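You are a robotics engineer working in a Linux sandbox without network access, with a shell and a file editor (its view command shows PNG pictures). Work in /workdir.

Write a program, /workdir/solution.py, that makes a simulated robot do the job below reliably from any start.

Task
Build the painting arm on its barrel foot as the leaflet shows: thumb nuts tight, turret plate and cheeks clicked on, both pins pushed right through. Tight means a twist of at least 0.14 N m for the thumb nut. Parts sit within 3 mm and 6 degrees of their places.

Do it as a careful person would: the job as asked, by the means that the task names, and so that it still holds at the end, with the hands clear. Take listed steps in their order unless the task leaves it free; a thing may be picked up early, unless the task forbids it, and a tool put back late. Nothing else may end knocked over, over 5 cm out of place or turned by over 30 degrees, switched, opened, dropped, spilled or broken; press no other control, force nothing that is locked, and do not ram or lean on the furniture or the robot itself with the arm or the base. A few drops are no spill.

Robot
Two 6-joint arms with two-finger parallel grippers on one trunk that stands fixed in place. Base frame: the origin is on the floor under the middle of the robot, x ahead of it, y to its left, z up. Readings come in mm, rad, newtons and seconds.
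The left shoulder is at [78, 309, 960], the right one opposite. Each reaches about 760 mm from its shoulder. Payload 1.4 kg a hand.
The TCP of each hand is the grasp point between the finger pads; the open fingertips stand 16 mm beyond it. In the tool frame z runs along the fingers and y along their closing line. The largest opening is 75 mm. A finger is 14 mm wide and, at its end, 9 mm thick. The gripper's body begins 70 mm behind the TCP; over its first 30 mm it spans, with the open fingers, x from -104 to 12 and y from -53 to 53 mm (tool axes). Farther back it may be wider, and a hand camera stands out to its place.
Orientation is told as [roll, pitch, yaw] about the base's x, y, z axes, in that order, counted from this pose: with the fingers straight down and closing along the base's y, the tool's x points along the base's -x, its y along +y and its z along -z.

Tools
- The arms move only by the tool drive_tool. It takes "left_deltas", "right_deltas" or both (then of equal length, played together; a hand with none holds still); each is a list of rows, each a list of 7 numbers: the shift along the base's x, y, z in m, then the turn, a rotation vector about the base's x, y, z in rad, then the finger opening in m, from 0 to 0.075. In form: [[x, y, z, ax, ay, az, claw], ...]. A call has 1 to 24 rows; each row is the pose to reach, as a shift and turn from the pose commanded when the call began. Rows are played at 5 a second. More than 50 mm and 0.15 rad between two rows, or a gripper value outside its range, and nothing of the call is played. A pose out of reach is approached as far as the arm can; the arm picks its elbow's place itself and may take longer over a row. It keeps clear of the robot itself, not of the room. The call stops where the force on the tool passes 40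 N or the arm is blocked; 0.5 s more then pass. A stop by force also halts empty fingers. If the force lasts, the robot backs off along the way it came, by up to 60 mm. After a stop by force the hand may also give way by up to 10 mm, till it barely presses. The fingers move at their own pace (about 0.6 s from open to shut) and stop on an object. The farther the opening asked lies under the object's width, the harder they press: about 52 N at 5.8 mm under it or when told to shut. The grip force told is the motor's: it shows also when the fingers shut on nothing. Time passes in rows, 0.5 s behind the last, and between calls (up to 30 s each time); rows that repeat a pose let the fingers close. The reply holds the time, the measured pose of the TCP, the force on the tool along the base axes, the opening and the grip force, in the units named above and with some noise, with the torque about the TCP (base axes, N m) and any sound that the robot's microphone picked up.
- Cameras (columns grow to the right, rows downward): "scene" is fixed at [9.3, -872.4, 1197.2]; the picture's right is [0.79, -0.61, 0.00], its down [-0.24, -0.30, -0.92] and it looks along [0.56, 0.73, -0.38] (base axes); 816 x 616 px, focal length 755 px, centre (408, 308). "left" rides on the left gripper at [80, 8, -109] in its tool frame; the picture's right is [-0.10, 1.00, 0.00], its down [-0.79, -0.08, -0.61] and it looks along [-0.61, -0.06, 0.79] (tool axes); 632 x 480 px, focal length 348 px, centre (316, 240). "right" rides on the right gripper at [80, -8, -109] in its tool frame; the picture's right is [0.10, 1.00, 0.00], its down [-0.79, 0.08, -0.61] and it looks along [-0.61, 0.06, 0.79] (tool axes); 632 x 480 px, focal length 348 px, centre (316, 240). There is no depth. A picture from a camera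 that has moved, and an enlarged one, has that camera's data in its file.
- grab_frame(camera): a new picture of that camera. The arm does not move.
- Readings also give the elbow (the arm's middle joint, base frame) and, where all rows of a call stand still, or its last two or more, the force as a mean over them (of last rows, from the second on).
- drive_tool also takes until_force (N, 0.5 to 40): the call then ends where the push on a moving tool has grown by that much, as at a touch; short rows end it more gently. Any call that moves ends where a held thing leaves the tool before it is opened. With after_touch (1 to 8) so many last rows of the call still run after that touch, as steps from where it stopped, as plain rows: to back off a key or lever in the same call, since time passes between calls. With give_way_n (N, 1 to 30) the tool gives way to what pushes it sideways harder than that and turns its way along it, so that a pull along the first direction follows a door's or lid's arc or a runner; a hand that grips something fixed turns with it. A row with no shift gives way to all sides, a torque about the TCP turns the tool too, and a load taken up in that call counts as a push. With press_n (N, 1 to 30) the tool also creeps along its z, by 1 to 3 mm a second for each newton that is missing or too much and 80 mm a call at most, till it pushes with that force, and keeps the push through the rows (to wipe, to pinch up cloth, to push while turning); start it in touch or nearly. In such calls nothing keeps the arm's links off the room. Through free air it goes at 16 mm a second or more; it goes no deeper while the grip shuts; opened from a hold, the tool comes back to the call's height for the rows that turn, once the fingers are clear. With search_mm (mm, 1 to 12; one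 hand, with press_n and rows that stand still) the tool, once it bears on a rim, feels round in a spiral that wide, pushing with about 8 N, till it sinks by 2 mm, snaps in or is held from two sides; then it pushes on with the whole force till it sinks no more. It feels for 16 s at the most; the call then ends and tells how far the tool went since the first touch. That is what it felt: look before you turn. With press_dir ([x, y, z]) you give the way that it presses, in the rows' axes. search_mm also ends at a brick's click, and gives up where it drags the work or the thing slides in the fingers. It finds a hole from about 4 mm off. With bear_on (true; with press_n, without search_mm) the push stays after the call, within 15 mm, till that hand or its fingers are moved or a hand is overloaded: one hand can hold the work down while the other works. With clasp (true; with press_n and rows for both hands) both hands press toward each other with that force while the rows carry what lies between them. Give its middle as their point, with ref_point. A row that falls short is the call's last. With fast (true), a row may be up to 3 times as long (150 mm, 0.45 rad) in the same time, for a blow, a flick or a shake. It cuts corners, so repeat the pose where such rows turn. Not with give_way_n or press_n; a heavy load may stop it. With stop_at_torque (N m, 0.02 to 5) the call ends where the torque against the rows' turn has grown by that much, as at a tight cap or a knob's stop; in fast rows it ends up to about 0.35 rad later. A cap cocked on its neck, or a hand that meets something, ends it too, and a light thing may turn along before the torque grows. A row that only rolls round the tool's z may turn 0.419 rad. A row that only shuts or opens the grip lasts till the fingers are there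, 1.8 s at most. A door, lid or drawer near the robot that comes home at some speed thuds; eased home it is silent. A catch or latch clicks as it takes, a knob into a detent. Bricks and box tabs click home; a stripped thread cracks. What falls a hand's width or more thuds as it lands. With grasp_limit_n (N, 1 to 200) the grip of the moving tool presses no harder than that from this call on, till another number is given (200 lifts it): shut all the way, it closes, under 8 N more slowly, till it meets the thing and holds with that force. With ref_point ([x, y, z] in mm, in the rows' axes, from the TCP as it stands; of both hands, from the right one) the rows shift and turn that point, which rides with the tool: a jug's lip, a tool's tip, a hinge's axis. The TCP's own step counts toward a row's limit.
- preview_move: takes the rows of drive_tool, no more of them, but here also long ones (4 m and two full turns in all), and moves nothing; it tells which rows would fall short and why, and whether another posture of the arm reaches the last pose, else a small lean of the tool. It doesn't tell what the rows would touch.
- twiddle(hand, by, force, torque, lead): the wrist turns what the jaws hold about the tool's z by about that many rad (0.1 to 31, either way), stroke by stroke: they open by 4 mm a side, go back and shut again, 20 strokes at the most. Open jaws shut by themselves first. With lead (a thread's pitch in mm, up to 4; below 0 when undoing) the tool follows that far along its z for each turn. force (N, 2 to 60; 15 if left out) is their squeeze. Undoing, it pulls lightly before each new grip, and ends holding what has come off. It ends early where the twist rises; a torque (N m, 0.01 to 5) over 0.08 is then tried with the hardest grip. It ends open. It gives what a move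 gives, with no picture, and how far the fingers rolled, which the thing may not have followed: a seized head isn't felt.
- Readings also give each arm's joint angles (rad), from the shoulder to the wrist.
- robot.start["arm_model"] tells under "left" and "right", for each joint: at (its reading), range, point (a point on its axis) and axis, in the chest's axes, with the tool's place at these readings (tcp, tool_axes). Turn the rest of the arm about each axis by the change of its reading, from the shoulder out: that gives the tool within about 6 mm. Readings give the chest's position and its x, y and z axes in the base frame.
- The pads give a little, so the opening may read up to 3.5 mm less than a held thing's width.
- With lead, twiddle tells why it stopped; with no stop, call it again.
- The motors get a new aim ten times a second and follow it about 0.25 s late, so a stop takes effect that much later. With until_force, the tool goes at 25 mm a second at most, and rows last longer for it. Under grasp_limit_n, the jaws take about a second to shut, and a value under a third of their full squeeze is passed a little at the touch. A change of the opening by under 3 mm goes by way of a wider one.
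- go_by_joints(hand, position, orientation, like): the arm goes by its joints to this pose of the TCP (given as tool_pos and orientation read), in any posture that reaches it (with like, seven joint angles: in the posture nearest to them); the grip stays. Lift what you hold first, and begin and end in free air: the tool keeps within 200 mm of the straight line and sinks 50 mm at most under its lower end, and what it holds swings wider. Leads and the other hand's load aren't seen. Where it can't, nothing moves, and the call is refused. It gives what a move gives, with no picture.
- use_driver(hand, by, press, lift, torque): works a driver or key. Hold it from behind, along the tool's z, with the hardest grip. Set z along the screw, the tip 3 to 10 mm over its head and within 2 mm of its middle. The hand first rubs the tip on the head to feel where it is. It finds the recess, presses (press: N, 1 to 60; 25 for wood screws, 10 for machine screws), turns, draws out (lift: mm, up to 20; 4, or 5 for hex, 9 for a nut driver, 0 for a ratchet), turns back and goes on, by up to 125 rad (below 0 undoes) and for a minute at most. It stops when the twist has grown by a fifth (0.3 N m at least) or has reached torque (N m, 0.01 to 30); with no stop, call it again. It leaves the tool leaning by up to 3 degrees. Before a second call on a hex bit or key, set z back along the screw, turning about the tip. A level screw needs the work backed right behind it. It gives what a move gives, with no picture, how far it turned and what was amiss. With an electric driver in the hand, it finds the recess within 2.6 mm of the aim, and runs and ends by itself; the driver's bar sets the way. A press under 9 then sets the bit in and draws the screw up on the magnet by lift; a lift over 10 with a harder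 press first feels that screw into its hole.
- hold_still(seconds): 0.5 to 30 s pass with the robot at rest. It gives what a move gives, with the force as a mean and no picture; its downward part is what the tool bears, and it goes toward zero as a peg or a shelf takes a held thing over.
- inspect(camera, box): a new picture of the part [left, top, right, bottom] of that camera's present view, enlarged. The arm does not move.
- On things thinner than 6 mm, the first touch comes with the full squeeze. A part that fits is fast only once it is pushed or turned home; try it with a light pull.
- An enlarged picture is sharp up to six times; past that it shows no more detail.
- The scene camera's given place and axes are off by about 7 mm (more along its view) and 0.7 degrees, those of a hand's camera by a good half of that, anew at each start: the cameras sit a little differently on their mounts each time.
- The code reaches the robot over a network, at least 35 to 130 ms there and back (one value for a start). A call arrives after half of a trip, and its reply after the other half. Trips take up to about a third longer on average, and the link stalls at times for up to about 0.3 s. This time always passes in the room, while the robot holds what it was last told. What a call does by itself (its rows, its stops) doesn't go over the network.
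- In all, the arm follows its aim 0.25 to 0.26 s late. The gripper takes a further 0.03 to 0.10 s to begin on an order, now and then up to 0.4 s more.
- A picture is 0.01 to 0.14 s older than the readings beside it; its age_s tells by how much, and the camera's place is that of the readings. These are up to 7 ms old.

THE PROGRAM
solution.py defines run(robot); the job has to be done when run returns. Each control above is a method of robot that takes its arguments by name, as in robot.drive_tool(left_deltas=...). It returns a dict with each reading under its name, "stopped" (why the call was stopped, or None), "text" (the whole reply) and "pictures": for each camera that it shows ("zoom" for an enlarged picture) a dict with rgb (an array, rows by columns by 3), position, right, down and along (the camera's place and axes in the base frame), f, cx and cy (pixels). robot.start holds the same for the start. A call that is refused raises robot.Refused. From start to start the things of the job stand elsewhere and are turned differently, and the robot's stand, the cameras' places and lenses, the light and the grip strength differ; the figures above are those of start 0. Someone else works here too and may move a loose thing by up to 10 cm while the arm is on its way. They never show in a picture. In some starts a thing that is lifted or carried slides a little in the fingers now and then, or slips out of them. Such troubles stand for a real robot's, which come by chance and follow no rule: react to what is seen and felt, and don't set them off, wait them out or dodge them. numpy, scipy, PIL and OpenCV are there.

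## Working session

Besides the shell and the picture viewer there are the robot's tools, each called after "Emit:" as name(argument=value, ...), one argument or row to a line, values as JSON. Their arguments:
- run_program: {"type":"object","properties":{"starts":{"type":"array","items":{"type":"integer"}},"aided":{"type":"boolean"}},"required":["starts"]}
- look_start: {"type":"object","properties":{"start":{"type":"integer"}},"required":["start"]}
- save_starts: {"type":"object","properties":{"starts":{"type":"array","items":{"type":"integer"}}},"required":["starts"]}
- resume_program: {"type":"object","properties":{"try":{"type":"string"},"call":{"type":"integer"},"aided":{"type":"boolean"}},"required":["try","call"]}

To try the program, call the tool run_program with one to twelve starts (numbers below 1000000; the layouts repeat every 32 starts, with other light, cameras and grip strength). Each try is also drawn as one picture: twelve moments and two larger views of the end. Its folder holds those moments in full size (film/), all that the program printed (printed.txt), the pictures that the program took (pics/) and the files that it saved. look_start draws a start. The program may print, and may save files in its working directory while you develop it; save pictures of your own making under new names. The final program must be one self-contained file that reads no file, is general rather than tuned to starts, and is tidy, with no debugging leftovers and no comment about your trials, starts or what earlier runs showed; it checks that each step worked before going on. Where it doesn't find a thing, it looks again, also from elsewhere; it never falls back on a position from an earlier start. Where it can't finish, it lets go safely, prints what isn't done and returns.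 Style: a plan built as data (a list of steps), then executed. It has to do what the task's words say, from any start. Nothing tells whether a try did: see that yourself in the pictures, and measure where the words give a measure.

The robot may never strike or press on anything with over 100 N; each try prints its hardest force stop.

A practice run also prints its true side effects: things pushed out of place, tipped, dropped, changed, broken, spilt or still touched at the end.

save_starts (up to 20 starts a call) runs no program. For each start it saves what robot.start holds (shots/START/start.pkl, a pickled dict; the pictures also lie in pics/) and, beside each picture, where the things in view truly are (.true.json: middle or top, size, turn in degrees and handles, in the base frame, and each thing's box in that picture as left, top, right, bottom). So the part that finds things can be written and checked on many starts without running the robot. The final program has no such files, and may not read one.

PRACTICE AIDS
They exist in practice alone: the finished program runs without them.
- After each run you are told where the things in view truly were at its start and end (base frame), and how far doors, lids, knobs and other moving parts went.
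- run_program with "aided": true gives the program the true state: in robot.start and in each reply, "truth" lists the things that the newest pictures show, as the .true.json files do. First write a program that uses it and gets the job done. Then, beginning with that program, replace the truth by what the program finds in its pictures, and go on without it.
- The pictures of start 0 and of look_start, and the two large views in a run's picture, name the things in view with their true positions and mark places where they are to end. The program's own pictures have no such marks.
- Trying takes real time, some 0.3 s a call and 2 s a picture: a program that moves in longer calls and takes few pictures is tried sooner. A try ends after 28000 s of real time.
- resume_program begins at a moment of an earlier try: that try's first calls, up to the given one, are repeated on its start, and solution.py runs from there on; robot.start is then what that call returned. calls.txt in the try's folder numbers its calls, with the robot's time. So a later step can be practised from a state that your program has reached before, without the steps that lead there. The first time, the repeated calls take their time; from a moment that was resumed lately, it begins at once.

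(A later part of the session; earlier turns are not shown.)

```bash
cd /workdir; cat src/60_bench.py; cat dev/stub.py; cat dev/lg.sh; cat dev/tab.py
```

```text
# ---------------------------------------------------------------- the bench: what is known, moves and looks

SIGHT = vec(-np.sin(20 * DEG), 0, np.cos(20 * DEG))
STIFFNESS = 1.7    # N for each mm that the command lies beyond a touch


class Trouble(Exception):
    """Something did not go as planned."""


class Impasse(Exception):
    """Trying again would not help."""


class Bench:
    def __init__(self, robot):
        self.robot, self.arms, self.casts = robot, [], {}
        self.scene = self.furniture = None
        self.fitted = {"barrel": Part(BARREL, pose(), spread(0.2, 0.1))}
        self.parts, self.lost, self.missing, self.shunned = [self.fitted["barrel"]], [], [], []
        self.snaps = self.pops = 0

    def call(self, tool, **arguments):
        reply = getattr(self.robot, tool)(**arguments)
        self.snaps += "snap" in reply.get("heard", "")
        self.pops += "pop" in reply.get("heard", "")
        if reply.get("heard"): log("HEARD", reply["heard"])  # DEV
        for arm in self.arms:
            if arm.hand + "_joint angles" in reply:
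                arm.take(reply)
        self.follow_loads()
        return reply

    def follow_loads(self):
        for arm in self.arms:
            if arm.load:
                arm.load.T = arm.tool() @ arm.load.in_hand

    def lose(self, part):
        log("LOST", name_of(part.kind), part.T)  # DEV
        self.parts.remove(part)
        self.lost.append(part)
        self.fitted = {name: other for name, other in self.fitted.items() if other is not part}

    def loose(self):
        return [p for p in self.parts if p not in self.fitted.values() and all(p is not arm.load for arm in self.arms)]

    def bodies(self, but=None):
        return [(MAT, pose()), (STANDS, pose()), *[(p.shape, p.T) for p in self.parts if p is not but]]

    def landmarks(self):
        return [(MAT, pose()), (BARREL.shape, self.fitted["barrel"].T)]

    def room(self, but=None):
        return Room(self.bodies(but) + self.furniture)

    # ---- moves

    def drive(self, arm, path, opening=None, dwell=0, **options):
        """Drives through the joint readings, a row each, dwells for some rows, and returns the last reply."""
        arm.opening = arm.opening if opening is None else float(np.clip(opening, 0, WIDEST))
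        poses = [limb_poses(arm.side, q)[3] for q in path]
        poses += [poses[-1] if poses else arm.aim] * dwell
        if not np.isfinite(poses).all():
            raise Trouble("the move would leave the arm's reach")
        while poses:
            moves = itertools.takewhile(lambda m: norm(m[3:]) < 2.4, (gap(arm.aim, T) for T in poses[:24]))
            rows = [[*(m[:3] / 1000).tolist(), *m[3:].tolist(), arm.opening / 1000] for m in moves]
            reply = self.call("drive_tool", **{arm.hand + "_deltas": rows}, **options)
            arm.aim, poses = poses[len(rows) - 1], poses[len(rows):]
            short = "out of reach" in reply["text"]
            if short or reply["stopped"] or "press_n" in options:
                arm.forget_aim()
                poses = []
            arm.synced = getattr(arm, "synced", 0) and not (reply["stopped"] or "press_n" in options)  # DEV
            self.check_load(arm, reply["stopped"] or "")
            if short:
                raise Trouble("the arm could not get there")
        return reply

    def check_load(self, arm, stopped):
        part = arm.load
        if part and ("left the tool" in stopped or arm.width < arm.opening + 2):
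            arm.load = None
            self.lose(part)
            raise Trouble("the part slipped out of the fingers")

    def through(self, arm, poses, **options):
        """Moves the tool through these poses, a row each."""
        path = np.array([arm.joints(T) for T in poses])
        if not leeway(path).min() > 0.02:
            raise Trouble("the move would leave the arm's reach")
        return self.drive(arm, path, dwell=0 if options else 2, **options)

    def straight(self, arm, goal, step=15.0, **options):
        start = arm.aimed()
        move, count = gap(start, goal), int(pieces(start, goal, step)) + 1
        return self.through(arm, [nudged(start, move * k / count) for k in range(1, count + 1)], **options)

    def glide(self, arm, goal, step=12.0):
        """A straight move through free air."""
        if self.straight(arm, goal, step)["stopped"]:
            raise Trouble("the arm was stopped")
        arm.check_aim()

    def run_up(self, arm, goal, way):
        """Comes to the goal along the way, so that the joints' friction acts as it will in a push that follows."""
        self.straight(arm, shifted(goal, -10 * way), 5)
        self.through(arm, [shifted(goal, -back * way) for back in (7.5, 5, 3, 1.5, 0)])
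        arm.check_aim()

    def creep(self, arm, goal, way, force):
        """Moves the tool along the way to the goal, or till it is held up; it aims no farther ahead than that force allows."""
        lead, left = force / STIFFNESS, gap(arm.tool(), goal)[:3] @ way
        while True:
            self.straight(arm, shifted(goal, -max(left - lead, 0) * way), 1.3)
            before, left = left, gap(arm.tool(), goal)[:3] @ way
            log("creep", before, gap(arm.tool(), goal), arm.force)  # DEV
            if before <= lead or before - left < 0.45 * lead:
                return

    def wiggle(self, arm, goal, way, force):
        """Circles round the line that leads along the way to the goal, and pushes with that force meanwhile."""
        left, share = gap(arm.tool(), goal)[:3] @ way, np.linspace(0, 1, 22)
        middle, outward = shifted(goal, -max(left - force / STIFFNESS, 0) * way), unit(np.cross(way, (1, 1, 1)))
        self.through(arm, [shifted(middle, radius * rot(way * turn) @ outward)
                           for radius, turn in zip(2.8 * np.sin(np.pi * share).clip(0) ** 0.6, 5 * np.pi * share)])
        log("wiggled", left, gap(arm.tool(), goal), arm.force)  # DEV

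    def withdraw(self, arm):
        """Draws the fingers back, or more upward where the arm's reach asks for it."""
        goals = [shifted(backed(arm.tool(), back), up * EZ) for back, up in ((35, 0), (20, 20), (0, 35), (15, 0))]
        self.straight(arm, next((T for T in goals if leeway(arm.joints(T)) > 0.04), goals[0]), 10)

    def grip(self, arm, opening):
        self.drive(arm, [], opening, 1)

    def press(self, arm, way, force, rows, path=(), **options):
        """Lets the tool creep along the way till it pushes with that force, takes it along the path, and eases off."""
        ends = [limb_poses(arm.side, arm.joints(shifted(arm.aimed(), far * way)))[3][:3, 3] for far in (0, 10)]
        along = unit(ends[1] - ends[0])
        path = [joints_for(arm.side, arm.aim)] * rows + [arm.joints(T) for T in path]
        reply = self.drive(arm, path, press_n=force, press_dir=along.tolist(), **options)
        if not reply["stopped"]:
            arm.aim = shifted(arm.aim, along * np.clip(-arm.force @ along, 0, 25) / STIFFNESS)
            self.straight(arm, arm.tool(), 6)
            arm.aim_checks = 0
        return reply

    def travel(self, arm, goal, opening=None):
        """Moves the tool to the goal over the things on the table."""
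        q, opening = arm.joints(goal), arm.width if arm.load or opening is None else min(opening, WIDEST)
        room = self.room(arm.load)
        route = leeway(q) > 0.03 and (room.route(arm, q, opening) or room.route(arm, q, opening, ROOMY))
        if not route:
            raise Trouble("there is no free way for the arm")
        for via, opening in route:
            if self.drive(arm, joint_line(arm, arm.q, via, 26 if arm.load else 36)[1:], opening, 1)["stopped"]:
                raise Trouble("the arm was stopped on its way")
            arm.check_aim()
        resync(self, arm)  # DEV

    def park(self, arm):
        goal = arm.tool(PARKED)
        if norm(gap(arm.tool(), goal)[:3]) > 60:
            self.travel(arm, goal)

    def take_up(self, arm):
        for other in self.arms:
            if other is not arm:
                self.park(other)

    def viewpoint(self, arm, focus, distance, roll=0.0):
        """A tool pose from which the hand's camera looks down on the focus past the fingers; None if there is none."""
        x, y, _ = focus - arm.shoulder()
        room = self.room(arm.load)
        for share, pitch in itertools.product((1, 0.5, 0), sorted(np.arange(-40, 61, 10) * DEG, key=abs)):
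            R = rz(np.arctan2(y, x)) @ ry(-pitch) @ rz(share * roll) @ DOWN
            T = pose(focus - R @ (distance * SIGHT + arm.mount[:3, 3]), R)
            q = arm.joints(T)
            if (leeway(q) > 0.12 and 0.55 < q[2] < 2.0 and arm.side * put(inv(arm.chest), T[:3, 3])[1] < 100
                    and room.takes_path(arm, np.array([q]), WIDE, [WIDEST]) and room.passable(arm, T, WIDEST)):
                return T
        return None

    # ---- looks

    def picture(self, camera, box=None):
        reply = self.call("inspect", camera=camera, box=box) if box else self.call("grab_frame", camera=camera)
        return reply["pictures"]["zoom" if box else camera]

    def blockers(self, camera):
        return [body for arm in self.arms for body in arm.bodies()[:3 if arm.hand == camera else None]]

    def view(self, picture, camera, T):
        view = View(picture, T, self.blockers(camera))
        view.cast = self.casts.get(camera)
        return view

    def enlarged(self, camera, wide, focus, size):
        """A closer view of that many mm around the focus."""
        half = np.clip(wide.f * size / wide.depth(focus) / wide.size[1], 1 / 6, 1) * wide.size / 2
        middle = wide.pixel(focus).clip(half, wide.size - half)
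        return self.view(self.picture(camera, [*(middle - half).tolist(), *(middle + half).tolist()]), camera, wide.T)

    def scene_view(self, focus=None, size=0):
        if focus is None:
            return self.view(self.picture("scene"), "scene", self.scene.T)
        return self.enlarged("scene", self.scene, focus, size)

    def look(self, arm, *closer):
        """The hand camera's views, wide and of each (focus, size). The arm learns from them where it is."""
        picture = self.picture(arm.hand)
        if pieces(picture_pose(picture), arm.read @ arm.told_mount, 0.5) > 1:
            self.call("hold_still", seconds=0.5)
            picture = self.picture(arm.hand)
        expected, cov = arm.camera()
        wide, bodies, prior = self.view(picture, arm.hand, expected), self.bodies(), 3 * cov + spread(0.5, 0.1)
        unsure = np.trace(levered(cov, wide.on_level(wide.middle * (1, 0.5)) - wide.eye)[:2, :2]) > 25
        if unsure and square_to_grid(wide):
            step_to_grid(wide)
            fit_camera([wide], spread(1.5, 0.4), bodies, self.landmarks()[:1])
            (best, shift), (second, _) = cell_scores(wide, self.landmarks(), 2)[:2]
            wide.T, prior, unsure = shifted(wide.T, shift), spread(1.5, 0.4), best < 1.25 * second
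        fit = fit_camera([wide], prior, bodies, self.landmarks())
        log("look", arm.hand, unsure, fit.score, fit.support, gap(expected, wide.T), np.trace(cov[:3, :3]) ** 0.5)  # DEV
        if unsure or fit.score < 0.25 or fit.support < 12:
            wide.T = expected
        else:
            self.casts.setdefault(arm.hand, wide.cast)
            arm.learn(wide.T, 2 * fit.cov + spread(0.1, 0.03))
            self.follow_loads()
            wide.blockers = self.blockers(arm.hand)
        return [wide, *(self.enlarged(arm.hand, wide, *c) for c in closer)]

    def watch(self, arm, focus, size):
        """Views of the focus by the hand's camera and the fixed one."""
        wide, close = self.look(arm, (focus, size))
        return [close, self.scene_view(focus, size), wide]

    def visit(self, arm, stations, distance, *closer):
        """The views from above each (focus, roll) that the arm can get to; it ends parked."""
        views = []
        self.take_up(arm)
        for focus, roll in stations:
            goal = self.viewpoint(arm, focus, distance, roll)
            if goal is not None:
                self.travel(arm, goal, WIDEST)
                views += self.look(arm, *closer)
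        self.park(arm)
        return views

    def refit(self, part, views, *doubts, others=(), least=0.2):
        """Fits the part to the views, from its pose and the other poses with each doubt, and keeps a good fit."""
        sights = sights_of(views, self.bodies(part), part.centre, part.shape.radius * (2 if len(others) else 1) + 8)
        fits = [fit_shape(part.shape, T, part.cov + doubt, sights) for T in (part.T, *others) for doubt in doubts]
        fit = max(fits, key=lambda f: f.score - 0.02 * min(fits.index(f), 2))
        log("refit", name_of(part.kind), [(f.score, gap(part.T, f.T)) for f in fits], fit.support, fit.doubt())  # DEV
        if fit.score < least:
            return False
        part.T, part.cov = fit.T, 2 * fit.cov
        return True


import sys
sys.path.insert(0,'/workdir/dev')
from harness import *
def run(robot):
    b,mode=begin(robot)
    try:
        if mode.get('script'): exec(open('/workdir/dev/'+mode['script']).read(),{**globals(),'b':b,'mode':mode})
        else:
            lib.UPTO=mode.get("upto")
            b.build();log('DONE');print('DONE')
    except (Exception,Cap): log(traceback.format_exc());print(traceback.format_exc()[-90:])
    import resource;log('END cpu',time.process_time(),'MB',resource.getrusage(0).ru_maxrss//1024)
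#!/bin/bash
# lg.sh RUN [from-regex] [to-regex]: the log without the chatter
f=$(ls -d /workdir/runs/$1* | head -1)/log.txt
grep -v ${ALL:+-e zzzz} -e ' look ' -e ' find ' -e flips ${KEEP:+-e zzzz} $f | { [ -n "$REFIT" ] && cat || grep -v refit; } | sed -e 's/STOP stopped in/STOP/; s/the force on the tool changed by as much as was asked.*//; s/.press_dir.: \[[^]]*\]//; s/drive_tool//' | sed -n "/${2:-.}/,/${3:-END}/p" | cut -c1-${W:-210}
"""Per step: calls / pushes / pokes."""
import sys,glob,re
runs=[r for a in sys.argv[1:] for r in sorted(glob.glob('runs/'+a+'*'))];T={}
for r in runs:
    step=None
    for l in open(r+'/log.txt'):
        w=l.split()
        if len(w)<2 or not w[0].isdigit(): continue
        if step: e[0]=int(w[0])-n0
        if w[1]=='CHECKPOINT': step=' '.join(w[2:-2]);n0=int(w[0]);e=T.setdefault(step,{}).setdefault(r,[0,0,0,0])
        elif step: e[1]+=w[1]=='pushed';e[2]+=w[1]=='poked';e[3]+=w[1]=='TROUBLE'
print(' '*12+''.join('%-10s'%r[5:].replace('_start',':') for r in runs))
for s,d in T.items(): print('%-12s'%s[:11]+''.join('%-10s'%('%d/%d'%tuple(d[r][:2])+'p'*d[r][2]+'!'*min(d[r][3],3) if r in d else '') for r in runs))
```

```bash
cd /workdir; cat dev/harness.py; python dev/tab.py 027; ls runs/027_start4 runs/027_start4/pics | head -30; ls runs/027_start4/pics | wc -l; awk '{print $2}' runs/027_start4/calls.txt | sort | uniq -c | head; head -5 runs/027_start4/calls.txt; df -h /workdir | tail -1
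```

```text
"""Dev harness: logging robot, checkpoints, offline replay."""
import os
os.environ.setdefault('OMP_NUM_THREADS','1');os.environ.setdefault('OPENBLAS_NUM_THREADS','1')
import lib,pickle,time,io,json,traceback,glob
from lib import *
cv2.setNumThreads(1)
STATE=dict(n=0,t=0,f=None,t0=time.process_time(),ov=0,dir='.')
def fmt(x):
    if isinstance(x,(float,np.floating)): return '%.2f'%x
    if isinstance(x,np.ndarray) and x.shape==(6,): return '[%.1f %.1f %.1f|%.1f %.1f %.1f]'%(*x[:3],*(x[3:]/DEG))
    if isinstance(x,np.ndarray) and x.shape==(4,4): return fmt(gap(pose(),x))
    if isinstance(x,np.ndarray): return '['+' '.join('%.1f'%v for v in x.ravel())+']'
    if isinstance(x,(tuple,list)): return '('+' '.join(map(fmt,x))+')'
    return str(x)
def log(*a):
    if STATE['f'] is None: STATE['f']=open(STATE['dir']+'/log.txt','w')
    STATE['f'].write('%d '%STATE['n']+' '.join(map(fmt,a))+'\n');STATE['f'].flush()
def show(tag,views,bodies):
    os.makedirs(STATE['dir']+'/ov',exist_ok=True)
    for k,v in enumerate(views):
        cv2.imwrite(STATE['dir']+'/ov/%04d_%s_%d.jpg'%(STATE['n'],tag.replace(' ','_'),k),draw(v,bodies,'%d %s'%(STATE['n'],tag))[...,::-1],[1,90])
lib.log=log;lib.show=show
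NAMED={id(v):k for k,v in vars(lib).items() if isinstance(v,(Kind,Shape))}
NAMED.update({id(v.shape):k+'.shape' for k,v in vars(lib).items() if isinstance(v,Kind)})
NAMED.update({id(v):'PLAN[%d]'%k for k,v in enumerate(PLAN)});NAMED.update({id(v):'FINGERS[%d]'%k for k,v in FINGERS.items()})
NAMED.update({id(v):'LIMBS[%d]'%k for k,v in enumerate(LIMBS)})
def slim(d): return {k:v for k,v in d.items() if k not in('lifted','tint','mat','masks')}
def unslim(v,d): v.__dict__.update(d);v.masks={};v.lifted=cv2.GaussianBlur(LIFT[v.rgb],(0,0),0.7)
View.__getstate__=lambda s:slim(s.__dict__);View.__setstate__=unslim
class P(pickle.Pickler):
    def persistent_id(s,o): return 'None' if isinstance(o,(Logged,Replay)) else NAMED.get(id(o))
class U(pickle.Unpickler):
    def persistent_load(s,k): return eval(k,vars(lib))
def dump(o,path):
    with open(path,'wb') as f: P(f).dump(o)
def load(path): return U(open(path,'rb')).load()
def strip(r):
    r=dict(r);r['pictures']={k:{a:b for a,b in p.items() if a!='rgb'} for k,p in r.get('pictures',{}).items()};return r
import hashlib
def key(r): return hashlib.md5(repr([r.get('time_s'),r.get('right_tool_pos'),r.get('left_force')]+[(k,p['rgb'][::9,::9].sum()) for k,p in r.get('pictures',{}).items()]).encode()).hexdigest()[:12]
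class Cap(BaseException): pass
class Logged:
    def __init__(s,robot,n=0):
        s.robot=robot;s.start=robot.start;s.Refused=robot.Refused;s.f=open('replies.pkl','wb');STATE['n']=n;s.truth=robot.start.get('truth',[])
        pickle.dump((n,'start',{},strip(s.start)),s.f)
    def __getattr__(s,name):
        def f(**k):
            STATE['n']+=1
            if STATE['n']>MODE.get('cap',2000): raise Cap('call cap')
            try: r=getattr(s.robot,name)(**k)
            except s.Refused as e: log('REFUSED',name,e);raise
            STATE['key']=key(r);pickle.dump((STATE['n'],name,k,strip(r)),s.f);s.f.flush();s.truth=r.get('truth',s.truth)
            if name not in('grab_frame','inspect'):
                extra=[l for l in r['text'].split('\n') if l.strip() and l.split(':')[0] not in r and 'picture' not in l[:12]]
                if extra or r['stopped']: log('  >',name,{a:b for a,b in k.items() if 'deltas' not in a},'STOP %s'%r['stopped'] if r['stopped'] else '',' / '.join(extra)[:420])
            return r
        return f
def replies(run):
    f=open(run+'/replies.pkl','rb');o=[]
    while True:
        try: o.append(pickle.load(f))
        except EOFError: return o
@functools.cache
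def pic_numbers(run):
    nums=sorted({int(os.path.basename(f).split('_')[0]) for f in glob.glob(run+'/pics/*.png')});calls=[x[0] for x in replies(run) if x[1] in('grab_frame','inspect')]
    return {0:0,**dict(zip(calls,nums[len(nums)-len(calls):]))}
def with_rgb(run,n,r):
    r=dict(r);r['pictures']={k:dict(p,rgb=cv2.imread(f'{run}/pics/{pic_numbers(run)[n]:03d}_{k}.png')[...,::-1].copy()) for k,p in r['pictures'].items()};return r
class Replay:
    Refused=KeyError
    def __init__(s,run,n=0):
        s.run=run;s.R={x[0]:x for x in replies(run)};STATE['n']=n;STATE['dir']='/workdir/view'
        if n==0: s.start=with_rgb(run,0,s.R[0][3])
    def __getattr__(s,name):
        def f(**k):
            STATE['n']+=1;n,nm,_,r=s.R[STATE['n']]
            if nm!=name: raise SystemExit(f'replay diverged at {n}: {nm} vs {name}')
            return with_rgb(s.run,n,r)
        return f
def checkpoint(b,tag=''):
    path='ck_%d_%s.pkl'%(STATE['n'],STATE.get('key'));dump(b,path);log('CHECKPOINT',tag,'cpu %.0f'%time.process_time())
lib.checkpoint=checkpoint
def resync(b,arm):
    if MODE.get('resync') and not getattr(arm,'synced',0) and not arm.load:
        W=pose(arm.read[:3,3]-limb_poses(arm.side,arm.q)[3][:3,3])@arm.aim;arm.synced=1
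        b.call('go_by_joints',hand=arm.hand,position=W[:3,3].round(1).tolist(),orientation=Rotation.from_matrix(W[:3,:3]@DOWN).as_euler('xyz').tolist())
lib.resync=resync;MODE={}
def begin(robot):
    """A fresh Builder, or the one of the checkpoint named in dev/mode.json when resumed."""
    mode=json.load(open('/workdir/dev/mode.json'));mode.update(mode.get(os.getcwd().split('start')[-1],{}));MODE.update(mode);lib.ONLY=mode.get('only');log(os.getcwd())
    if robot.start.get('time_s',1)==0: return Builder(Logged(robot)),mode
    f=sorted(glob.glob('/workdir/runs/*/ck_*_%s.pkl'%key(robot.start))) or glob.glob('/workdir/runs/%s*/ck_%d_*.pkl'%(mode['run'],mode['call']))
    b=load(f[-1]);[b.__dict__.setdefault(k,v) for k,v in dict(missing=[],snaps=0,pops=0).items()];b.robot=Logged(robot,int(os.path.basename(f[-1]).split('_')[1]));log('resumed',f[-1]);mode.update(mode.get('call%d'%STATE['n'],{}));b.__dict__.update(mode.get('set',{}));return b,mode
name_of=lib.name_of=lambda k:NAMED[id(k)]
            027:10    027:14    027:3     027:4     027:44    027:5     027:6     027:8     
prepare     29/0      29/0      222/0!    38/0      0/0       113/0!    139/0     0/0       
battery     49/1      46/1      116/1!    56/1      62/2      54/1      45/1      67/3      
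base servo  106/1     79/1      88/2      55/2      101/1     90/2      42/1      63/1      
far spacer  144/6     54/3      97/6      46/1      75/1      46/1      59/1      45/1      
near spacer 150/8     51/1      63/1      52/1      97/3      62/1      123/4     71/1      
bridge plat 43/1      105/6     100/7     66/3      46/1      48/2      154/8!    50/2      
far thumb n 217/3     240/3!    235/1     215/1     237/1     193/1     299/1     206/1!!   
near thumb  181/1     207/1     196/1     219/3     185/1     189/1     228/1!    197/1     
bearing rin 40/2      38/1      40/1      70/3      36/1      68/3      41/1      52/1      
turret plat 54/1      70/1      119/0     63/3      105/1     270/0!!   246/0!    48/1      
far cheek   49/1      101/3               123/4     89/3                          69/1      
near cheek  59/1      44/1                42/1      41/1                          441/16!!  
upper link  70/1      70/3                51/1      117/4                         81/3      
shoulder pi 129/2p    109/1p              111/1p    113/4p                        114/1ppp  
forearm     193/9     121/4               96/2      111/3                         689/31!!  
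elbow pin   80/2p     86/2p               94/1p     99/1p                         70/1p     
wrist block 59/1      92/1                53/1      103/2                         383/11!!  
wrist servo 57/1      48/1                86/1      84/1                                    
brush       135/5     62/1                214/9     81/1                                    
inspect     11/0      14/0                12/0      13/0                                    
runs/027_start4:
calls.txt
ck_1058_d4619d99d9ef.pkl
ck_1100_caca9c10b6b2.pkl
ck_1151_9a568fe14ae9.pkl
ck_1262_913f6f005421.pkl
ck_1358_0f04ef450fc7.pkl
ck_1452_4bc9cf0673f7.pkl
ck_149_004a5f06ef3a.pkl
ck_1505_f973b91bf349.pkl
ck_1591_8766f5d1c70b.pkl
ck_1805_8c8e343b8dcd.pkl
ck_204_553e2cdcfdfe.pkl
ck_250_08f2fb65f407.pkl
ck_302_f328affecf64.pkl
ck_368_d57c5b27bf69.pkl
ck_55_5d6205908bfa.pkl
ck_583_9922469c8674.pkl
ck_802_d216b46a2c75.pkl
ck_872_c259c12b17e7.pkl
ck_935_332398b4d427.pkl
ck_93_f6413ec5c399.pkl
film
film.png
log.txt
ov
pics
printed.txt
replies.pkl
solution.py
1498
      1 1000.0
      1 1000.8
      1 1005.2
      1 1006.5
      1 1010.5
      1 1011.5
      1 1016.0
      1 1017.4
      1 1021.4
      1 1022.3
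1 5.3 s drive_tool
2 7.8 s drive_tool
3 7.9 s grab_frame
4 8.0 s inspect
5 8.1 s inspect
/dev/vda        252G  5.8G   76G   8% /
```

```bash
cd /workdir; awk '{print $4}' runs/027_start4/calls.txt | sort | uniq -c; tail -1 runs/027_start4/calls.txt; ls runs/027_start4/pics | head -12; for s in 4 3 44 5 6 8 10 14; do echo $s $(stat -c '%y' runs/027_start$s/replies.pkl runs/027_start$s/log.txt | cut -c12-19) $(ls -tr --time-style=+%T -l runs/027_start$s/ck_* | sed -n '1p;$p' | awk '{print $6}') $(tail -1 runs/027_start$s/log.txt); done; ls --time-style=+%T -l runs/027_start4/ck_* -tr | awk '{print $6,$7}'; ls -l --time-style=+%T runs/027_start4/pics | sed -n '2p;500p;$p'
```

```text
    900 drive_tool
    391 grab_frame
    171 hold_still
    355 inspect
1817 2255.7 s inspect
000_left.json
000_left.png
000_right.json
000_right.png
000_scene.json
000_scene.png
004_scene.json
004_scene.png
005_zoom.json
005_zoom.png
006_zoom.json
006_zoom.png
4 18:27:07 18:27:10 17:11:02 18:26:47 1817 END cpu 253.85 MB 488
3 18:06:15 18:06:48 17:11:24 18:01:32 1323 END cpu 331.26 MB 619
44 18:27:45 18:27:47 17:11:50 18:27:25 1848 END cpu 254.82 MB 486
5 18:03:12 18:04:05 17:11:25 17:50:46 1188 END cpu 393.56 MB 656
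6 18:16:37 18:16:38 17:10:55 18:04:41 1427 END cpu 360.78 MB 669
8 19:13:50 19:13:50 17:12:00 18:56:17 2701 END cpu 349.27 MB 486
10 18:30:50 18:30:52 17:10:52 18:30:29 1906 END cpu 256.08 MB 486
14 18:25:52 18:25:55 17:11:29 18:25:29 1721 END cpu 258.83 MB 489
17:11:02 runs/027_start4/ck_55_5d6205908bfa.pkl
17:13:03 runs/027_start4/ck_93_f6413ec5c399.pkl
17:14:52 runs/027_start4/ck_149_004a5f06ef3a.pkl
17:17:11 runs/027_start4/ck_204_553e2cdcfdfe.pkl
17:18:39 runs/027_start4/ck_250_08f2fb65f407.pkl
17:20:25 runs/027_start4/ck_302_f328affecf64.pkl
17:22:59 runs/027_start4/ck_368_d57c5b27bf69.pkl
17:35:02 runs/027_start4/ck_583_9922469c8674.pkl
17:46:56 runs/027_start4/ck_802_d216b46a2c75.pkl
17:49:41 runs/027_start4/ck_872_c259c12b17e7.pkl
17:52:07 runs/027_start4/ck_935_332398b4d427.pkl
17:56:39 runs/027_start4/ck_1058_d4619d99d9ef.pkl
17:57:58 runs/027_start4/ck_1100_caca9c10b6b2.pkl
18:00:23 runs/027_start4/ck_1151_9a568fe14ae9.pkl
18:04:01 runs/027_start4/ck_1262_913f6f005421.pkl
18:07:31 runs/027_start4/ck_1358_0f04ef450fc7.pkl
18:10:49 runs/027_start4/ck_1452_4bc9cf0673f7.pkl
18:13:30 runs/027_start4/ck_1505_f973b91bf349.pkl
18:16:34 runs/027_start4/ck_1591_8766f5d1c70b.pkl
18:26:47 runs/027_start4/ck_1805_8c8e343b8dcd.pkl
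-rw-r--r-- 1 agent agent    197 00:00:00 000_left.json
-rw-r--r-- 1 agent agent    198 00:00:00 1449_zoom.json
-rw-r--r-- 1 agent agent 592266 00:00:00 995_zoom.png
```

```bash
cd /workdir; cat src/20_kit.py; cat src/35_locate.py
```

```text
# ---------------------------------------------------------------- the kit
# Places are in the mat's frame: its origin is on the mat under the barrel's middle, its axes lie as the
# robot's do. Each part's own frame is turned as it is in the finished arm.

RANDOM = np.random.default_rng(0)
MAT_HEIGHT, TABLE, TABLE_EDGE = 752.0, -12.0, -214.0
MAKESHIFT = 1.0


def mirrored(body, *axes):
    bodies = [np.asarray(body, float)]
    for axis in axes:
        bodies += [b * np.where(np.arange(b.shape[1]) == axis, -1, 1) for b in bodies]
    return bodies


def through(outline, lo, hi, axis=2):
    return [mark(outline, lo, axis, -1), mark(outline, hi, axis, 1)]


def turns(count, axis=EZ):
    return [pose(R=rot(axis * 2 * np.pi * k / count)) for k in range(count)]


def either_way_up(variants, height):
    return variants + [pose((0, 0, height), rx(np.pi)) @ V for V in variants]


def across(axis, width, *points, cost=0.0):
    """Grips as (point between the pads, closing axis, width, cost), the better ones first."""
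    return [(vec(*p), axis, width, cost + 0.1 * k) for k, p in enumerate(points)]


def by_the_tips(axis, width, *points):
    """Shallow grips, for a part that lies flat on the mat."""
    return [(vec(*p), axis, width, 0.9) for p in points]


def at_a_pinch(axis, width, *points):
    """Grips that only serve to get a part out of an awkward place."""
    return across(axis, width, *points, cost=MAKESHIFT)


class Kind:
    """A sort of part: its shape, colour, grips, and the turns that leave it looking the same."""

    def __init__(self, colour, bodies, marks, grips, variants=None, step=1.0, tinted=slice(None)):
        self.colour, self.grips, self.variants = colour, grips, variants or turns(1)
        self.shape = Shape(bodies, marks, step)
        inside = RANDOM.uniform(self.shape.corners.min(0), self.shape.corners.max(0), (900, 3))
        inside = inside[self.shape.distance(inside) < -0.5][:150]
        in_colour = np.min([solid.distance(inside) for solid in self.shape.solids[tinted]], 0) < 0
        self.tinted, self.untinted = inside[in_colour], inside[~in_colour]
        self.tinted_corners = np.vstack([solid.corners for solid in self.shape.solids[tinted]])
        self.flips = []
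        for axis in (0 * EX, EX, EY, EZ):
            flip = nudged(pose(), np.r_[0, 0, 0, np.pi * axis], self.shape.centre)
            if not any(np.allclose((known @ V)[:3, :3], flip[:3, :3]) for known in self.flips for V in self.variants):
                self.flips.append(flip)
        volumes = [ConvexHull(s.corners).volume for s in self.shape.solids]
        self.middle, self.bulk = np.average([s.corners.mean(0) for s in self.shape.solids], 0, volumes), sum(volumes)

    def symmetry(self, T):
        """In how many turns about the vertical it looks the same when it lies so."""
        return sum(angle(T[2, :3], T[2, :3] @ V[:3, :3]) < 0.01 for V in self.variants)

    def rests(self):
        """The ways it can lie on a level at z = 0, each with the lean that would tip it."""
        hull, rests, downs = ConvexHull(self.shape.corners), [], []
        for plane in np.unique(hull.equations.round(3) + 0.0, axis=0):
            T = pose(R=aligning(plane[:3], -EZ) if plane[2] < 0.999 else rx(np.pi))
            corners = put(T, self.shape.corners) - put(T, self.middle)
            height = -corners[:, 2].min()
            foot = corners[corners[:, 2] < 0.3 - height, :2]
            lean = np.arctan2(-ConvexHull(foot, qhull_options="QJ").equations[:, 2].max(), height)
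            if lean > 4 * DEG and not any(angle(V[:3, :3] @ plane[:3], d) < 0.14 for d in downs for V in self.variants):
                downs.append(plane[:3])
                rests.append((shifted(T, height * EZ - put(T, self.middle)), lean))
        return rests


def pin(colour, length):
    head = prism(circle(0, 0, 7.55, 8, np.pi / 8), -12, 0, 0)
    shaft = turned(0, 0, [(3, 0), (3, length - 2.4), (1.4, length)], 0)
    grips = across(EY, 14, (-7, 0, 0), (-9, 0, 0))
    return Kind(colour, [head, shaft], [], grips, turns(8, EX), 0.8, slice(1))


def forearm():
    def bar(*outline):
        return prism(outline, -3.85, 3.85, 0)

    bodies = [box(-9.85, 9.85, 16.1, 57.7, -16.7, 11.9), bar(*rect(-12.35, 12.35, -11.8, 10.1)),
              bar((12.35, 10.1), (16.1, 10.1), (16.1, -16.7), (13.4, -16.7), (12.35, -15.7)),
              bar((-12.35, 10.1), (-16.9, 10.1), (-51.9, 8.3), (-51.9, -13.1), (-16.9, -16.7), (-13.4, -16.7),
                  (-12.35, -15.7)),
              bar((-51.9, 2.1), (-93.8, 2.1), (-93.8, -8.7), (-51.9, -13.1)),
              bar((-89.85, 2.1), (-77.95, 2.1), (-77.95, 20.5), (-79, 21.6), (-88.8, 21.6), (-89.85, 20.5))]
    marks = through(circle(0, 0, 3.25), -3.85, 3.85, 0) + through(rect(22, 52.2, -8.9, 5.3), -9.85, 9.85, 0)
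    grips = (across(EX, 20, (0, 26, 3), (0, 37, 0), (0, 48, 0)) + across(EX, 8, (0, -26, 2), (0, -40, 0))
             + across(EZ, 28.6, (0, 26, -2.4), (0, 37, -2.4), (0, 48, -2.4), (3, 30, -2.4), (-3, 30, -2.4))
             + across(EZ, 22, (0, 0, -0.85)) + at_a_pinch(EZ, 26, (0, -28, -2.9), (2, -28, -2.9), (-2, -28, -2.9))
             + at_a_pinch(EZ, 24, (0, -42, -2.6), (2, -42, -2.6), (-2, -42, -2.6)) + at_a_pinch(EX, 8, (0, -60, -3))
             + at_a_pinch(EY, 12, (0, -83.9, 14), (0, -83.9, 18), (3, -83.9, 14), (-3, -83.9, 14)))
    return Kind("red", bodies, marks, grips, tinted=slice(1))


@dataclass(eq=False)
class Part:
    """One part: its pose, the covariance of that, and its pose in the tool's frame while it is held."""
    kind: Kind
    T: np.ndarray
    cov: np.ndarray | None
    in_hand: np.ndarray | None = None
    settling: np.ndarray | None = None    # the pose in the hand that it may yet turn to, if it is held askew
    bound_for: tuple = ()    # the places that it may fall into if it is dropped
    clarity: float = 0.0    # how well the fixed camera last showed it there
    handled: bool = False
    stuck: bool = False
    clicked: bool = False

    @property
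    def shape(self):
        return self.kind.shape

    @property
    def centre(self):
        return put(self.T, self.shape.centre)


SERVO = Kind(
    "red",
    [box(-9.85, 9.85, -9.9, 29.9, 30.4, 39.1), box(-9.85, 9.85, -16.9, 36.9, 28, 30.4),
     box(-9.85, 9.85, -9.9, 29.9, 0, 28), turned(0, 0, [(5.5, 39.1), (5.5, 50.9)]),
     np.r_[box(-3.85, 3.85, -3.85, 3.85, 50.9, 58.2), layer(rect(-2.65, 2.65, -2.65, 2.65), 59.8)]],
    through(rect(-5.2, 24.9, 6.6, 20.9), -9.85, 9.85, 0),
    across(EX, 20, (0, 12, 35), (0, 12, 37), (0, 22, 35), (0, 0, 35), (0, 10, 24)) + across(EY, 40, (0, 10, 18))
    + by_the_tips(EY, 53.8, (0, 10, 29.2), (2, 10, 30), (-2, 10, 30))
    + at_a_pinch(EY, 40, (0, 10, 39), (0, 10, 10)) + at_a_pinch(EX, 20, (0, 10, 10))
    + at_a_pinch(EZ, 39.1, (0, 21, 19.5), (4, 21, 19.5), (-4, 21, 19.5)),
    tinted=slice(2))
BATTERY = Kind(
    "orange", [box(-13, 13, -8.45, 8.45, 0, 45.9), *mirrored(turned(6.4, 0, [(2.95, 45.9), (2.95, 48.3)]), 0)],
    [mark(rect(-10, 10, 23.3, 35), s * 8.45, 1, s, 0.4) for s in (1, -1)],
    across(EX, 26, (0, 0, 36), (0, 0, 40), (0, 0, 28)) + across(EY, 17, (0, 0, 36), (0, 0, 40), (0, 0, 28))
    + at_a_pinch(EX, 26, (0, 2, 22), (0, 2, 12)) + at_a_pinch(EY, 17, (4, 0, 22), (4, 0, 12))
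    + at_a_pinch(EZ, 48.3, (0, 0, 24.15), (3, 0, 24.15), (0, 3, 24.15)),
    turns(2), tinted=slice(1))
SPACER = Kind("white", [turned(0, 0, [(7.45, 0), (7.45, 11.9)])], through(circle(0, 0, 3.35), 0, 11.9),
              across(EY, 15, (0, 0, 6), (0, 0, 8)) + by_the_tips(EY, 15, (2, 0, 8)) + at_a_pinch(EZ, 12, (0, 0, 6)),
              either_way_up(turns(24), 11.9), 0.7)
BRIDGE = Kind(
    "white", [prism(np.vstack(mirrored([(52.95, 11.9), (45, 19.9)], 0, 1)), 0, 4.9)],
    [m for x, r in ((-42, 3.6), (0, 6.4), (42, 3.6)) for m in through(circle(x, 0, r), 0, 4.9)],
    across(EY, 40, *[(s * x, 0, z) for x in (23, 28, 34) for z in (2.5, 5) for s in (1, -1)])
    + by_the_tips(EY, 40, (23, 0, 7.5), (-23, 0, 7.5)) + at_a_pinch(EZ, 5, (0, 12, 2.45)),
    either_way_up(turns(2), 4.9))
NUT = Kind("brass", [turned(0, 0, [(9.65, 3), (9.65, 13)]), turned(0, 0, [(7.5, 0), (7.5, 3)])],
           through(circle(0, 0, 3.35), 0, 13),
           across(EY, 19.5, (0, 0, 8), (0, 0, 10)) + by_the_tips(EY, 19.5, (0, 0, 4.5)) + at_a_pinch(EZ, 13, (0, 0, 6.5)),
           turns(24), 0.8)
RING = Kind("green", [turned(0, 0, [(21.9, 0), (21.9, 5.9)], n=32)], through(circle(0, 0, 6.05), 0, 5.9),
            across(EY, 44, (0, 0, 3), (0, 0, 4.5)) + by_the_tips(EY, 44, (0, 0, 7), (3, 0, 7.5)),
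            either_way_up(turns(24), 5.9))
TURRET = Kind(
    "wood",
    [prism(np.vstack(mirrored([(28.5, -9.7), (24.2, -20.15), (16.1, -28.2), (5.7, -32.5), (28.5, 22.6),
                               (24.2, 33.05), (16.1, 41.15), (5.7, 45.5)], 0)), 0, 9.9)],
    [*through(rect(-4.05, 4.05, -4.05, 4.05), 0, 9.9), mark(rect(-8.4, 8.4, 12.1, 36.9), 9.9, weight=0.5),
     *[mark(slot, 9.9, weight=0.5) for slot in mirrored(rect(11.8, 18.4, 12.1, 36.9), 0)]],
    across(EX, 57, (0, 19, 6), (0, 21, 6), (0, 19, 9), (0, 6, 6)) + by_the_tips(EX, 57, (0, 6, 1)))
CHEEK = Kind(
    "dark", [prism(np.vstack(mirrored([(17.95, 9.9), (17.95, 31.9), (8.9, 53.9)], 0)), -2.9, 2.9, 0),
             box(-2.9, 2.9, -12, 12, 0, 9.9)],
    through(circle(0, 41.8, 3.35), -2.9, 2.9, 0),
    across(EY, 36, (0, 0, 23), (0, 0, 27)) + across(EX, 6, (0, 0, 44), (0, 0, 48))
    + by_the_tips(EY, 36, (3, 0, 23), (5, 0, 25)),
    turns(2))
LINK = Kind(
    "dark", [box(-11.8, 11.8, -11.8, 11.8, 6, 88), box(-8, 8, -11.8, 11.8, 0, 6),
             *mirrored(prism([(4.25, 88), (11.8, 88), (11.8, 114), (5.1, 114), (4.25, 113)], -11.8, 11.8, 1), 0)],
    [m for o in (circle(0, 38.2, 3.25), circle(0, 100.2, 3.25), rect(-7.2, 7.2, 56.8, 83.3))
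     for m in through(o, -11.8, 11.8, 0)],
    across(EY, 24, (0, 0, 98), (0, 0, 106), (0, 0, 78)) + across(EX, 24, (0, 0, 98), (0, 0, 106), (0, 0, 78)),
    turns(2))
SHOULDER_PIN, ELBOW_PIN, FOREARM = pin("brass", 44), pin("white", 32), forearm()
BLOCK = Kind(
    "wood", [box(-15.95, 15.95, -26.95, 28.95, 0, 21.8)],
    [mark(rect(-12.1, 12.1, 11.6, 24.5), 21.8), *through(rect(-4.2, 4.2, -6.2, 6.2), 0, 21.8),
     *through(circle(0, -18, 4.2), 0, 21.8)],
    across(EX, 32, (0, 0, 12), (0, 0, 16), (0, -12, 13), (0, 12, 13), (0, 0, 7))
    + across(EY, 56, (0, 1, 15), (0, 1, 11), (5, 1, 13), (-5, 1, 13), (10, 1, 13), (-10, 1, 13))
    + across(EZ, 22, (0, -9, 11), (8, -9, 11), (-8, -9, 11)))
WRIST_SERVO = Kind(
    "blue", [box(-11.35, 11.35, -6, 6, 0, 22.4), box(-15.8, 15.8, -6, 6, 16, 18.2),
             turned(5.55, 0, [(5.8, 22.4), (5.8, 26.5)]), turned(5.55, 0, [(2.4, 26.5), (2.4, 29.9)])],
    [], across(EY, 12, (1, 0, 20), (1, 0, 22), (0, 0, 14)) + across(EX, 22.7, (0, 0, 9), (0, 0, 6))
    + across(EX, 31.6, (0, 0, 17), (0, 2, 17), (0, -2, 17), cost=0.5) + at_a_pinch(EY, 12, (0, 0, 6), (6, 0, 11), (-6, 0, 11))
    + at_a_pinch(EZ, 29.9, (5, 0, 15)) + at_a_pinch(EZ, 22.4, (-10, 0, 11.2), (-10, 2, 11.2), (-10, -2, 11.2)),
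    step=0.7, tinted=slice(3))
BRUSH = Kind("pink", [turned(0, 0, [(6.45, 0), (6.45, 21.9)]), turned(0, 0, [(3.5, 0), (3.5, -60), (1, -68)])], [],
             across(EY, 13, (0, 0, 12), (0, 0, 15)), turns(24), tinted=slice(1))

BARREL = Kind(
    "dark",
    [turned(0, 0, zip((54, 57.4, 59.5, 59, 55.7), np.linspace(6, 46, 5)), n=64),
     *mirrored(turned(42, 0, [(2.95, 46), (2.95, 74.5), (2, 76.2)]), 0), box(-62, 62, -62, 62, 0, 5.9)],
    [mark(rect(-11.55, 11.55, -11.5, 31.5), 46), mark(rect(-14.5, 14.5, -43.4, -23.8), 46)], [], step=1.5)
MAT = Shape(
    [box(-179.8, 119.8, -359.8, 319.8, TABLE, 0), *mirrored(box(46.6, 70.2, 62.3, 70.2, 0, 7.8), 0, 1),
     *mirrored(box(62.3, 70.2, 46.6, 62.3, 0, 7.8), 0, 1), box(61.6, 98.4, -338.4, -301.6, 0, 19.6),
     box(-91.4, -68.6, -321.4, -298.6, 0, 69.8), box(67.1, 92.9, -159.7, -126.1, 0, 5.6),
     box(67.1, 92.9, -254, -246, 0, 12.3), *[box(x - 9.5, x + 9.5, 261.4, 298.6, 0, 10.5) for x in (-5, 70)]],
    step=2.5)
STANDS = Shape(
    [box(-140, -132, y - 4, y + 4, 0, 8) for y in (-130, -190)]
    + [box(-98, -90, -137, -123, 0, 15), box(-110, -102, -197, -183, 0, 15), box(-65, -5, 115, 135, 0, 8),
       box(-42, -18, 193, 217, 0, 8), box(52, 88, 160, 214, 0, 8)], step=2.5)
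CLOTH = Shape([np.r_[layer(rect(160, 420, 280, 580), TABLE), layer(rect(200, 380, 350, 540), 130)]], step=12)
LEAFLET = Shape([prism([(0, TABLE), (105, 250), (260, 250), (260, TABLE)], -520, 280, 1)], step=50)


# ---------------------------------------------------------------- where a camera is, from the mat's grid

def grid_lines():
    xs, ys = np.arange(-170.0, 111, CELL), np.arange(-350.0, 311, CELL)
    lengthwise = [(x, y + CELL / 2, 0) for x in xs for y in ys[:-1]]
    crosswise = [(x + CELL / 2, y, 0) for x in xs[:-1] for y in ys]
    return np.array(lengthwise + crosswise), np.array([EY] * len(lengthwise) + [EX] * len(crosswise))


CELL = 20.0
GRID = grid_lines()


def grid_probes(view, T, pivot, cov):
    points, tangents = put(T, GRID[0]), GRID[1] @ T[:3, :3].T
    ok = view.shows(points, 8) & (view.depth(points) < 1.7 * view.f)
    points, tangents = points[ok], tangents[ok]
    if len(points):
        strip = points[:, None] + np.linspace(-8, 8, 7)[:, None] * tangents[:, None]
        ok = sample(view.mat, view.pixel(strip)).min(1) > 0.9
        if ok.sum() > 3:
            return [Probes(view, points[ok], tangents[ok], np.ones(ok.sum()), pivot, cov, ridge=True)]
    return []


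def square_to_grid(view):
    """Turns the view's pose till the grid's lines run along the axes. Tells whether it found enough."""
    grey = view.lifted.mean(2)
    ridges = (cv2.GaussianBlur(grey, (0, 0), 1.0) - cv2.GaussianBlur(grey, (0, 0), 2.2)).clip(0) * view.mat
    lines = cv2.createLineSegmentDetector(0, 1.0, 0.6).detect((ridges * 200).clip(0, 255).astype(np.uint8))[0]
    lines = np.zeros((0, 4)) if lines is None else lines[:, 0] + 0.5
    length = norm(lines[:, :2] - lines[:, 2:], axis=1)
    lines, length = lines[length > 12], length[length > 12]
    if len(lines) < 12:
        return False
    for blur in (0.12, 0.08, 0.05, 0.03, 0.02, 0.01, 0.01):
        normal = unit(np.cross(view.ray(lines[:, :2]), view.ray(lines[:, 2:])))
        axis = np.eye(3)[np.abs(normal[:, :2]).argmin(1)]
        miss, J = (normal * axis).sum(1), np.cross(normal, axis)
        Jw = J * (length / (1 + (miss / blur) ** 2) ** 2)[:, None]
        view.T = nudged(view.T, np.r_[0, 0, 0, np.linalg.solve(Jw.T @ J + np.eye(3), -Jw.T @ miss)])
    return True


def step_to_grid(view):
    """Shifts a squared view's pose, by under half a cell, till the grid's pitch and lines agree."""
    grey = view.lifted.mean(2)
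    rows, columns = np.nonzero(view.mat)
    ridges = (grey - cv2.GaussianBlur(grey, (0, 0), 2.5)).clip(-3, 3)[rows, columns]
    floor = view.on_level(np.c_[columns, rows] + 0.5) - view.eye
    near = norm(floor, axis=1) < 490
    sums = [np.bincount(np.rint(floor[near, k] * 4 + 2000).astype(int), ridges[near], 4001) for k in (0, 1)]
    trials = []
    for scale in np.arange(0.86, 1.14, 0.002):
        bins = (np.arange(-2000, 2001) / 4 * scale % CELL * 2).astype(int) % 40
        folds = [ndimage.gaussian_filter1d(np.bincount(bins, s, 40), 1.0, mode="wrap") for s in sums]
        trials.append((sum(f.max() for f in folds), scale, [(f.argmax() + 0.5) / 2 for f in folds]))
    _, scale, phases = max(trials)
    shift = (-vec(*phases) - view.eye[:2]) % CELL - CELL / 2
    view.T = shifted(view.T, np.r_[shift, view.eye[2] * (scale - 1)])


def outline_of(view, marks, bodies, most):
    """The edges that the view shows of the marks, which are some of the bodies."""
    lines = [view.outline(s, T, view.obstacles([b for b in bodies if b[0] is not s], put(T, s.centre), s.radius), most)
             for s, T in marks]
    return [np.concatenate(column) for column in zip(*lines)]


def fit_camera(views, cov, bodies, marks, rounds=3, pivot=None):
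    """Moves the views of one camera to where the grid and the marks (fixed bodies) show them to be."""
    def make_probes(T, about, doubt):
        probes = [p for view in views for p in grid_probes(view, T, about, doubt)]
        for view, (points, tangents, weights) in outlines:
            ok = view.shows(put(T, points), 5)
            if ok.sum() > 3:
                probes.append(Probes(view, put(T, points[ok]), tangents[ok] @ T[:3, :3].T, weights[ok] / 2, about, doubt))
        return probes

    outlines = [(view, outline_of(view, marks, bodies, 200)) for view in views]
    fit = fit_pose(make_probes, pose(), cov, views[0].eye if pivot is None else pivot, rounds)
    for view in views:
        view.T = inv(fit.T) @ view.T
    return fit


def cell_scores(view, bodies, reach):
    """How well the fixed edges agree with the view's pose shifted by whole cells: [(score, shift)], best first."""
    scores, (points, tangents, weights) = [], outline_of(view, bodies, bodies, 300)
    for i, j in itertools.product(range(-reach, reach + 1), repeat=2):
        shift = vec(i, j, 0) * CELL
        ok = view.shows(points - shift)
        score = 0.0
        if ok.sum() > 3:
            probes = Probes(view, points[ok] - shift, tangents[ok], weights[ok], view.eye, np.zeros((6, 6)))
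            score = probes.scores(np.zeros((1, 6)), 1.0)[0]
        scores.append((score, shift))
    return sorted(scores, key=lambda s: -s[0])


def find_mat(picture):
    """The fixed camera's pose in the mat's frame; None if the mat isn't seen."""
    view = View(picture, picture_pose(picture))
    blueness, light = view.tint[..., 1] - view.tint[..., 0], view.tint[..., 2] > 4.1
    blueness = (blueness - np.median(blueness[light])).clip(-0.1, 0.25) * light
    rim = np.vstack([np.linspace(a, b, 30) for a, b in itertools.pairwise(np.resize(rect(-1, 1, -1, 1), (5, 2)))])
    inner, outer = (layer((-30, -20) + rim * (vec(150, 340) + reach), 0) for reach in (-14, 20))
    origins = layer(list(itertools.product(range(300, 720, 5), range(-260, 260, 5))), MAT_HEIGHT)
    contrast = np.subtract(*(sample(blueness, view.pixel(origins[:, None] + ring)).mean(1) for ring in (inner, outer)))
    origin, fixed, trials = origins[contrast.argmax()], [(MAT, pose()), (BARREL.shape, pose())], []
    for shift in [(0, 0, 0), (14, 0, 0), (-14, 0, 0), (0, 14, 0), (0, -14, 0)]:
        trial = View(picture, shifted(view.T, -origin - shift))
        fit = fit_camera([trial], spread(8, 0.8), fixed, fixed, rounds=5)
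        trials.append((fit.score, trial.T))
    score, T = max(trials, key=lambda trial: trial[0])
    return T if score > 0.25 else None


def true_mount(views, mount):
    """A hand camera's pose on its tool, from pictures of the open fingers (views in the tool's frame)."""
    def make_probes(T, about, doubt):
        probes, fingers = [], fingers_at(T, WIDEST)
        for view, k in itertools.product(views, (0, 1)):
            lines = view.outline(*fingers[k], placed([fingers[1 - k]]))
            sure = (lines[2] == 1) & (put(inv(T), lines[0])[:, 2] > -38)
            probes.append(Probes(view, *(column[sure] for column in lines), about, doubt))
        return probes

    return inv(fit_pose(make_probes, pose(), spread(5, 0.4), 10 * EZ, 4).T) @ mount
```

```bash
cd /workdir; REFIT=1 W=260 dev/lg.sh 027_start3 'CHECKPOINT turret' | grep -v creep | head -60; grep -n ' find ' runs/027_start3/log.txt | tail -12 | cut -c1-200
```

```text
1204 CHECKPOINT turret plate cpu 229
1214 refit TURRET ((0.12 [-1.7 0.6 0.4|-1.1 -1.0 -0.4])) 94.93 (0.33 0.58)
1283 refit TURRET ((0.15 [-1.5 1.2 -1.2|1.5 -0.0 0.6])) 353.44 (0.20 0.38)
1323 refit TURRET ((0.12 [-0.3 1.6 -0.9|1.5 -1.4 2.9])) 462.51 (0.16 0.37)
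1323 Traceback (most recent call last):
  File "solution.py", line 10, in run
    b.build();log('DONE');print('DONE')
    ~~~~~~~^^
  File "/workdir/src/70_build.py", line 610, in build
    self.persist(self.fit, step, 8)
    ~~~~~~~~~~~~^^^^^^^^^^^^^^^^^^^
  File "/workdir/src/70_build.py", line 562, in persist
    return action(step)
  File "/workdir/src/70_build.py", line 485, in fit
    part = self.part_for(step)
  File "/workdir/src/70_build.py", line 399, in part_for
    raise Impasse(f"the {step.name} is not to be found")
lib.Impasse: the turret plate is not to be found

1323 END cpu 331.26 MB 619
808:1323 find TURRET [92.2 224.7 -2.7] (0.05 62.40 [86.0 221.1 9.9|26.6 177.9 -0.0])
809:1323 find TURRET [107.2 -368.3 4.7] (0.09 76.75 [118.8 -378.5 16.5|-28.3 86.5 28.3])
810:1323 find TURRET [80.8 268.3 -7.0] None
811:1323 find TURRET [-205.0 -322.0 -2.1] None
812:1323 find TURRET [231.0 -65.0 7.0] (0.11 125.48 [224.4 -73.9 16.5|3.8 89.9 -3.9])
813:1323 find TURRET [228.5 -114.6 6.7] (0.14 143.09 [226.6 -124.5 16.4|4.0 90.3 -4.0])
814:1323 find TURRET [67.0 163.0 14.0] (0.05 63.79 [63.7 170.7 18.0|-176.4 -35.3 0.1])
815:1323 find TURRET [38.9 -57.1 21.4] (0.10 83.05 [27.5 -50.7 9.7|-161.7 -78.6 0.3])
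816:1323 find TURRET [41.4 54.6 20.9] (0.09 99.95 [39.7 58.7 10.1|-179.8 0.1 -0.4])
817:1323 find TURRET [-60.3 48.7 21.3] (0.07 60.78 [-59.2 37.5 28.6|3.3 -90.3 3.2])
818:1323 find TURRET [-59.3 -34.8 20.9] (0.12 124.06 [-62.2 -24.1 28.7|126.7 -0.2 127.8])
819:1323 find TURRET [-35.7 -60.8 21.0] (0.08 86.60 [-23.4 -61.2 28.6|-66.7 71.5 66.2])
```

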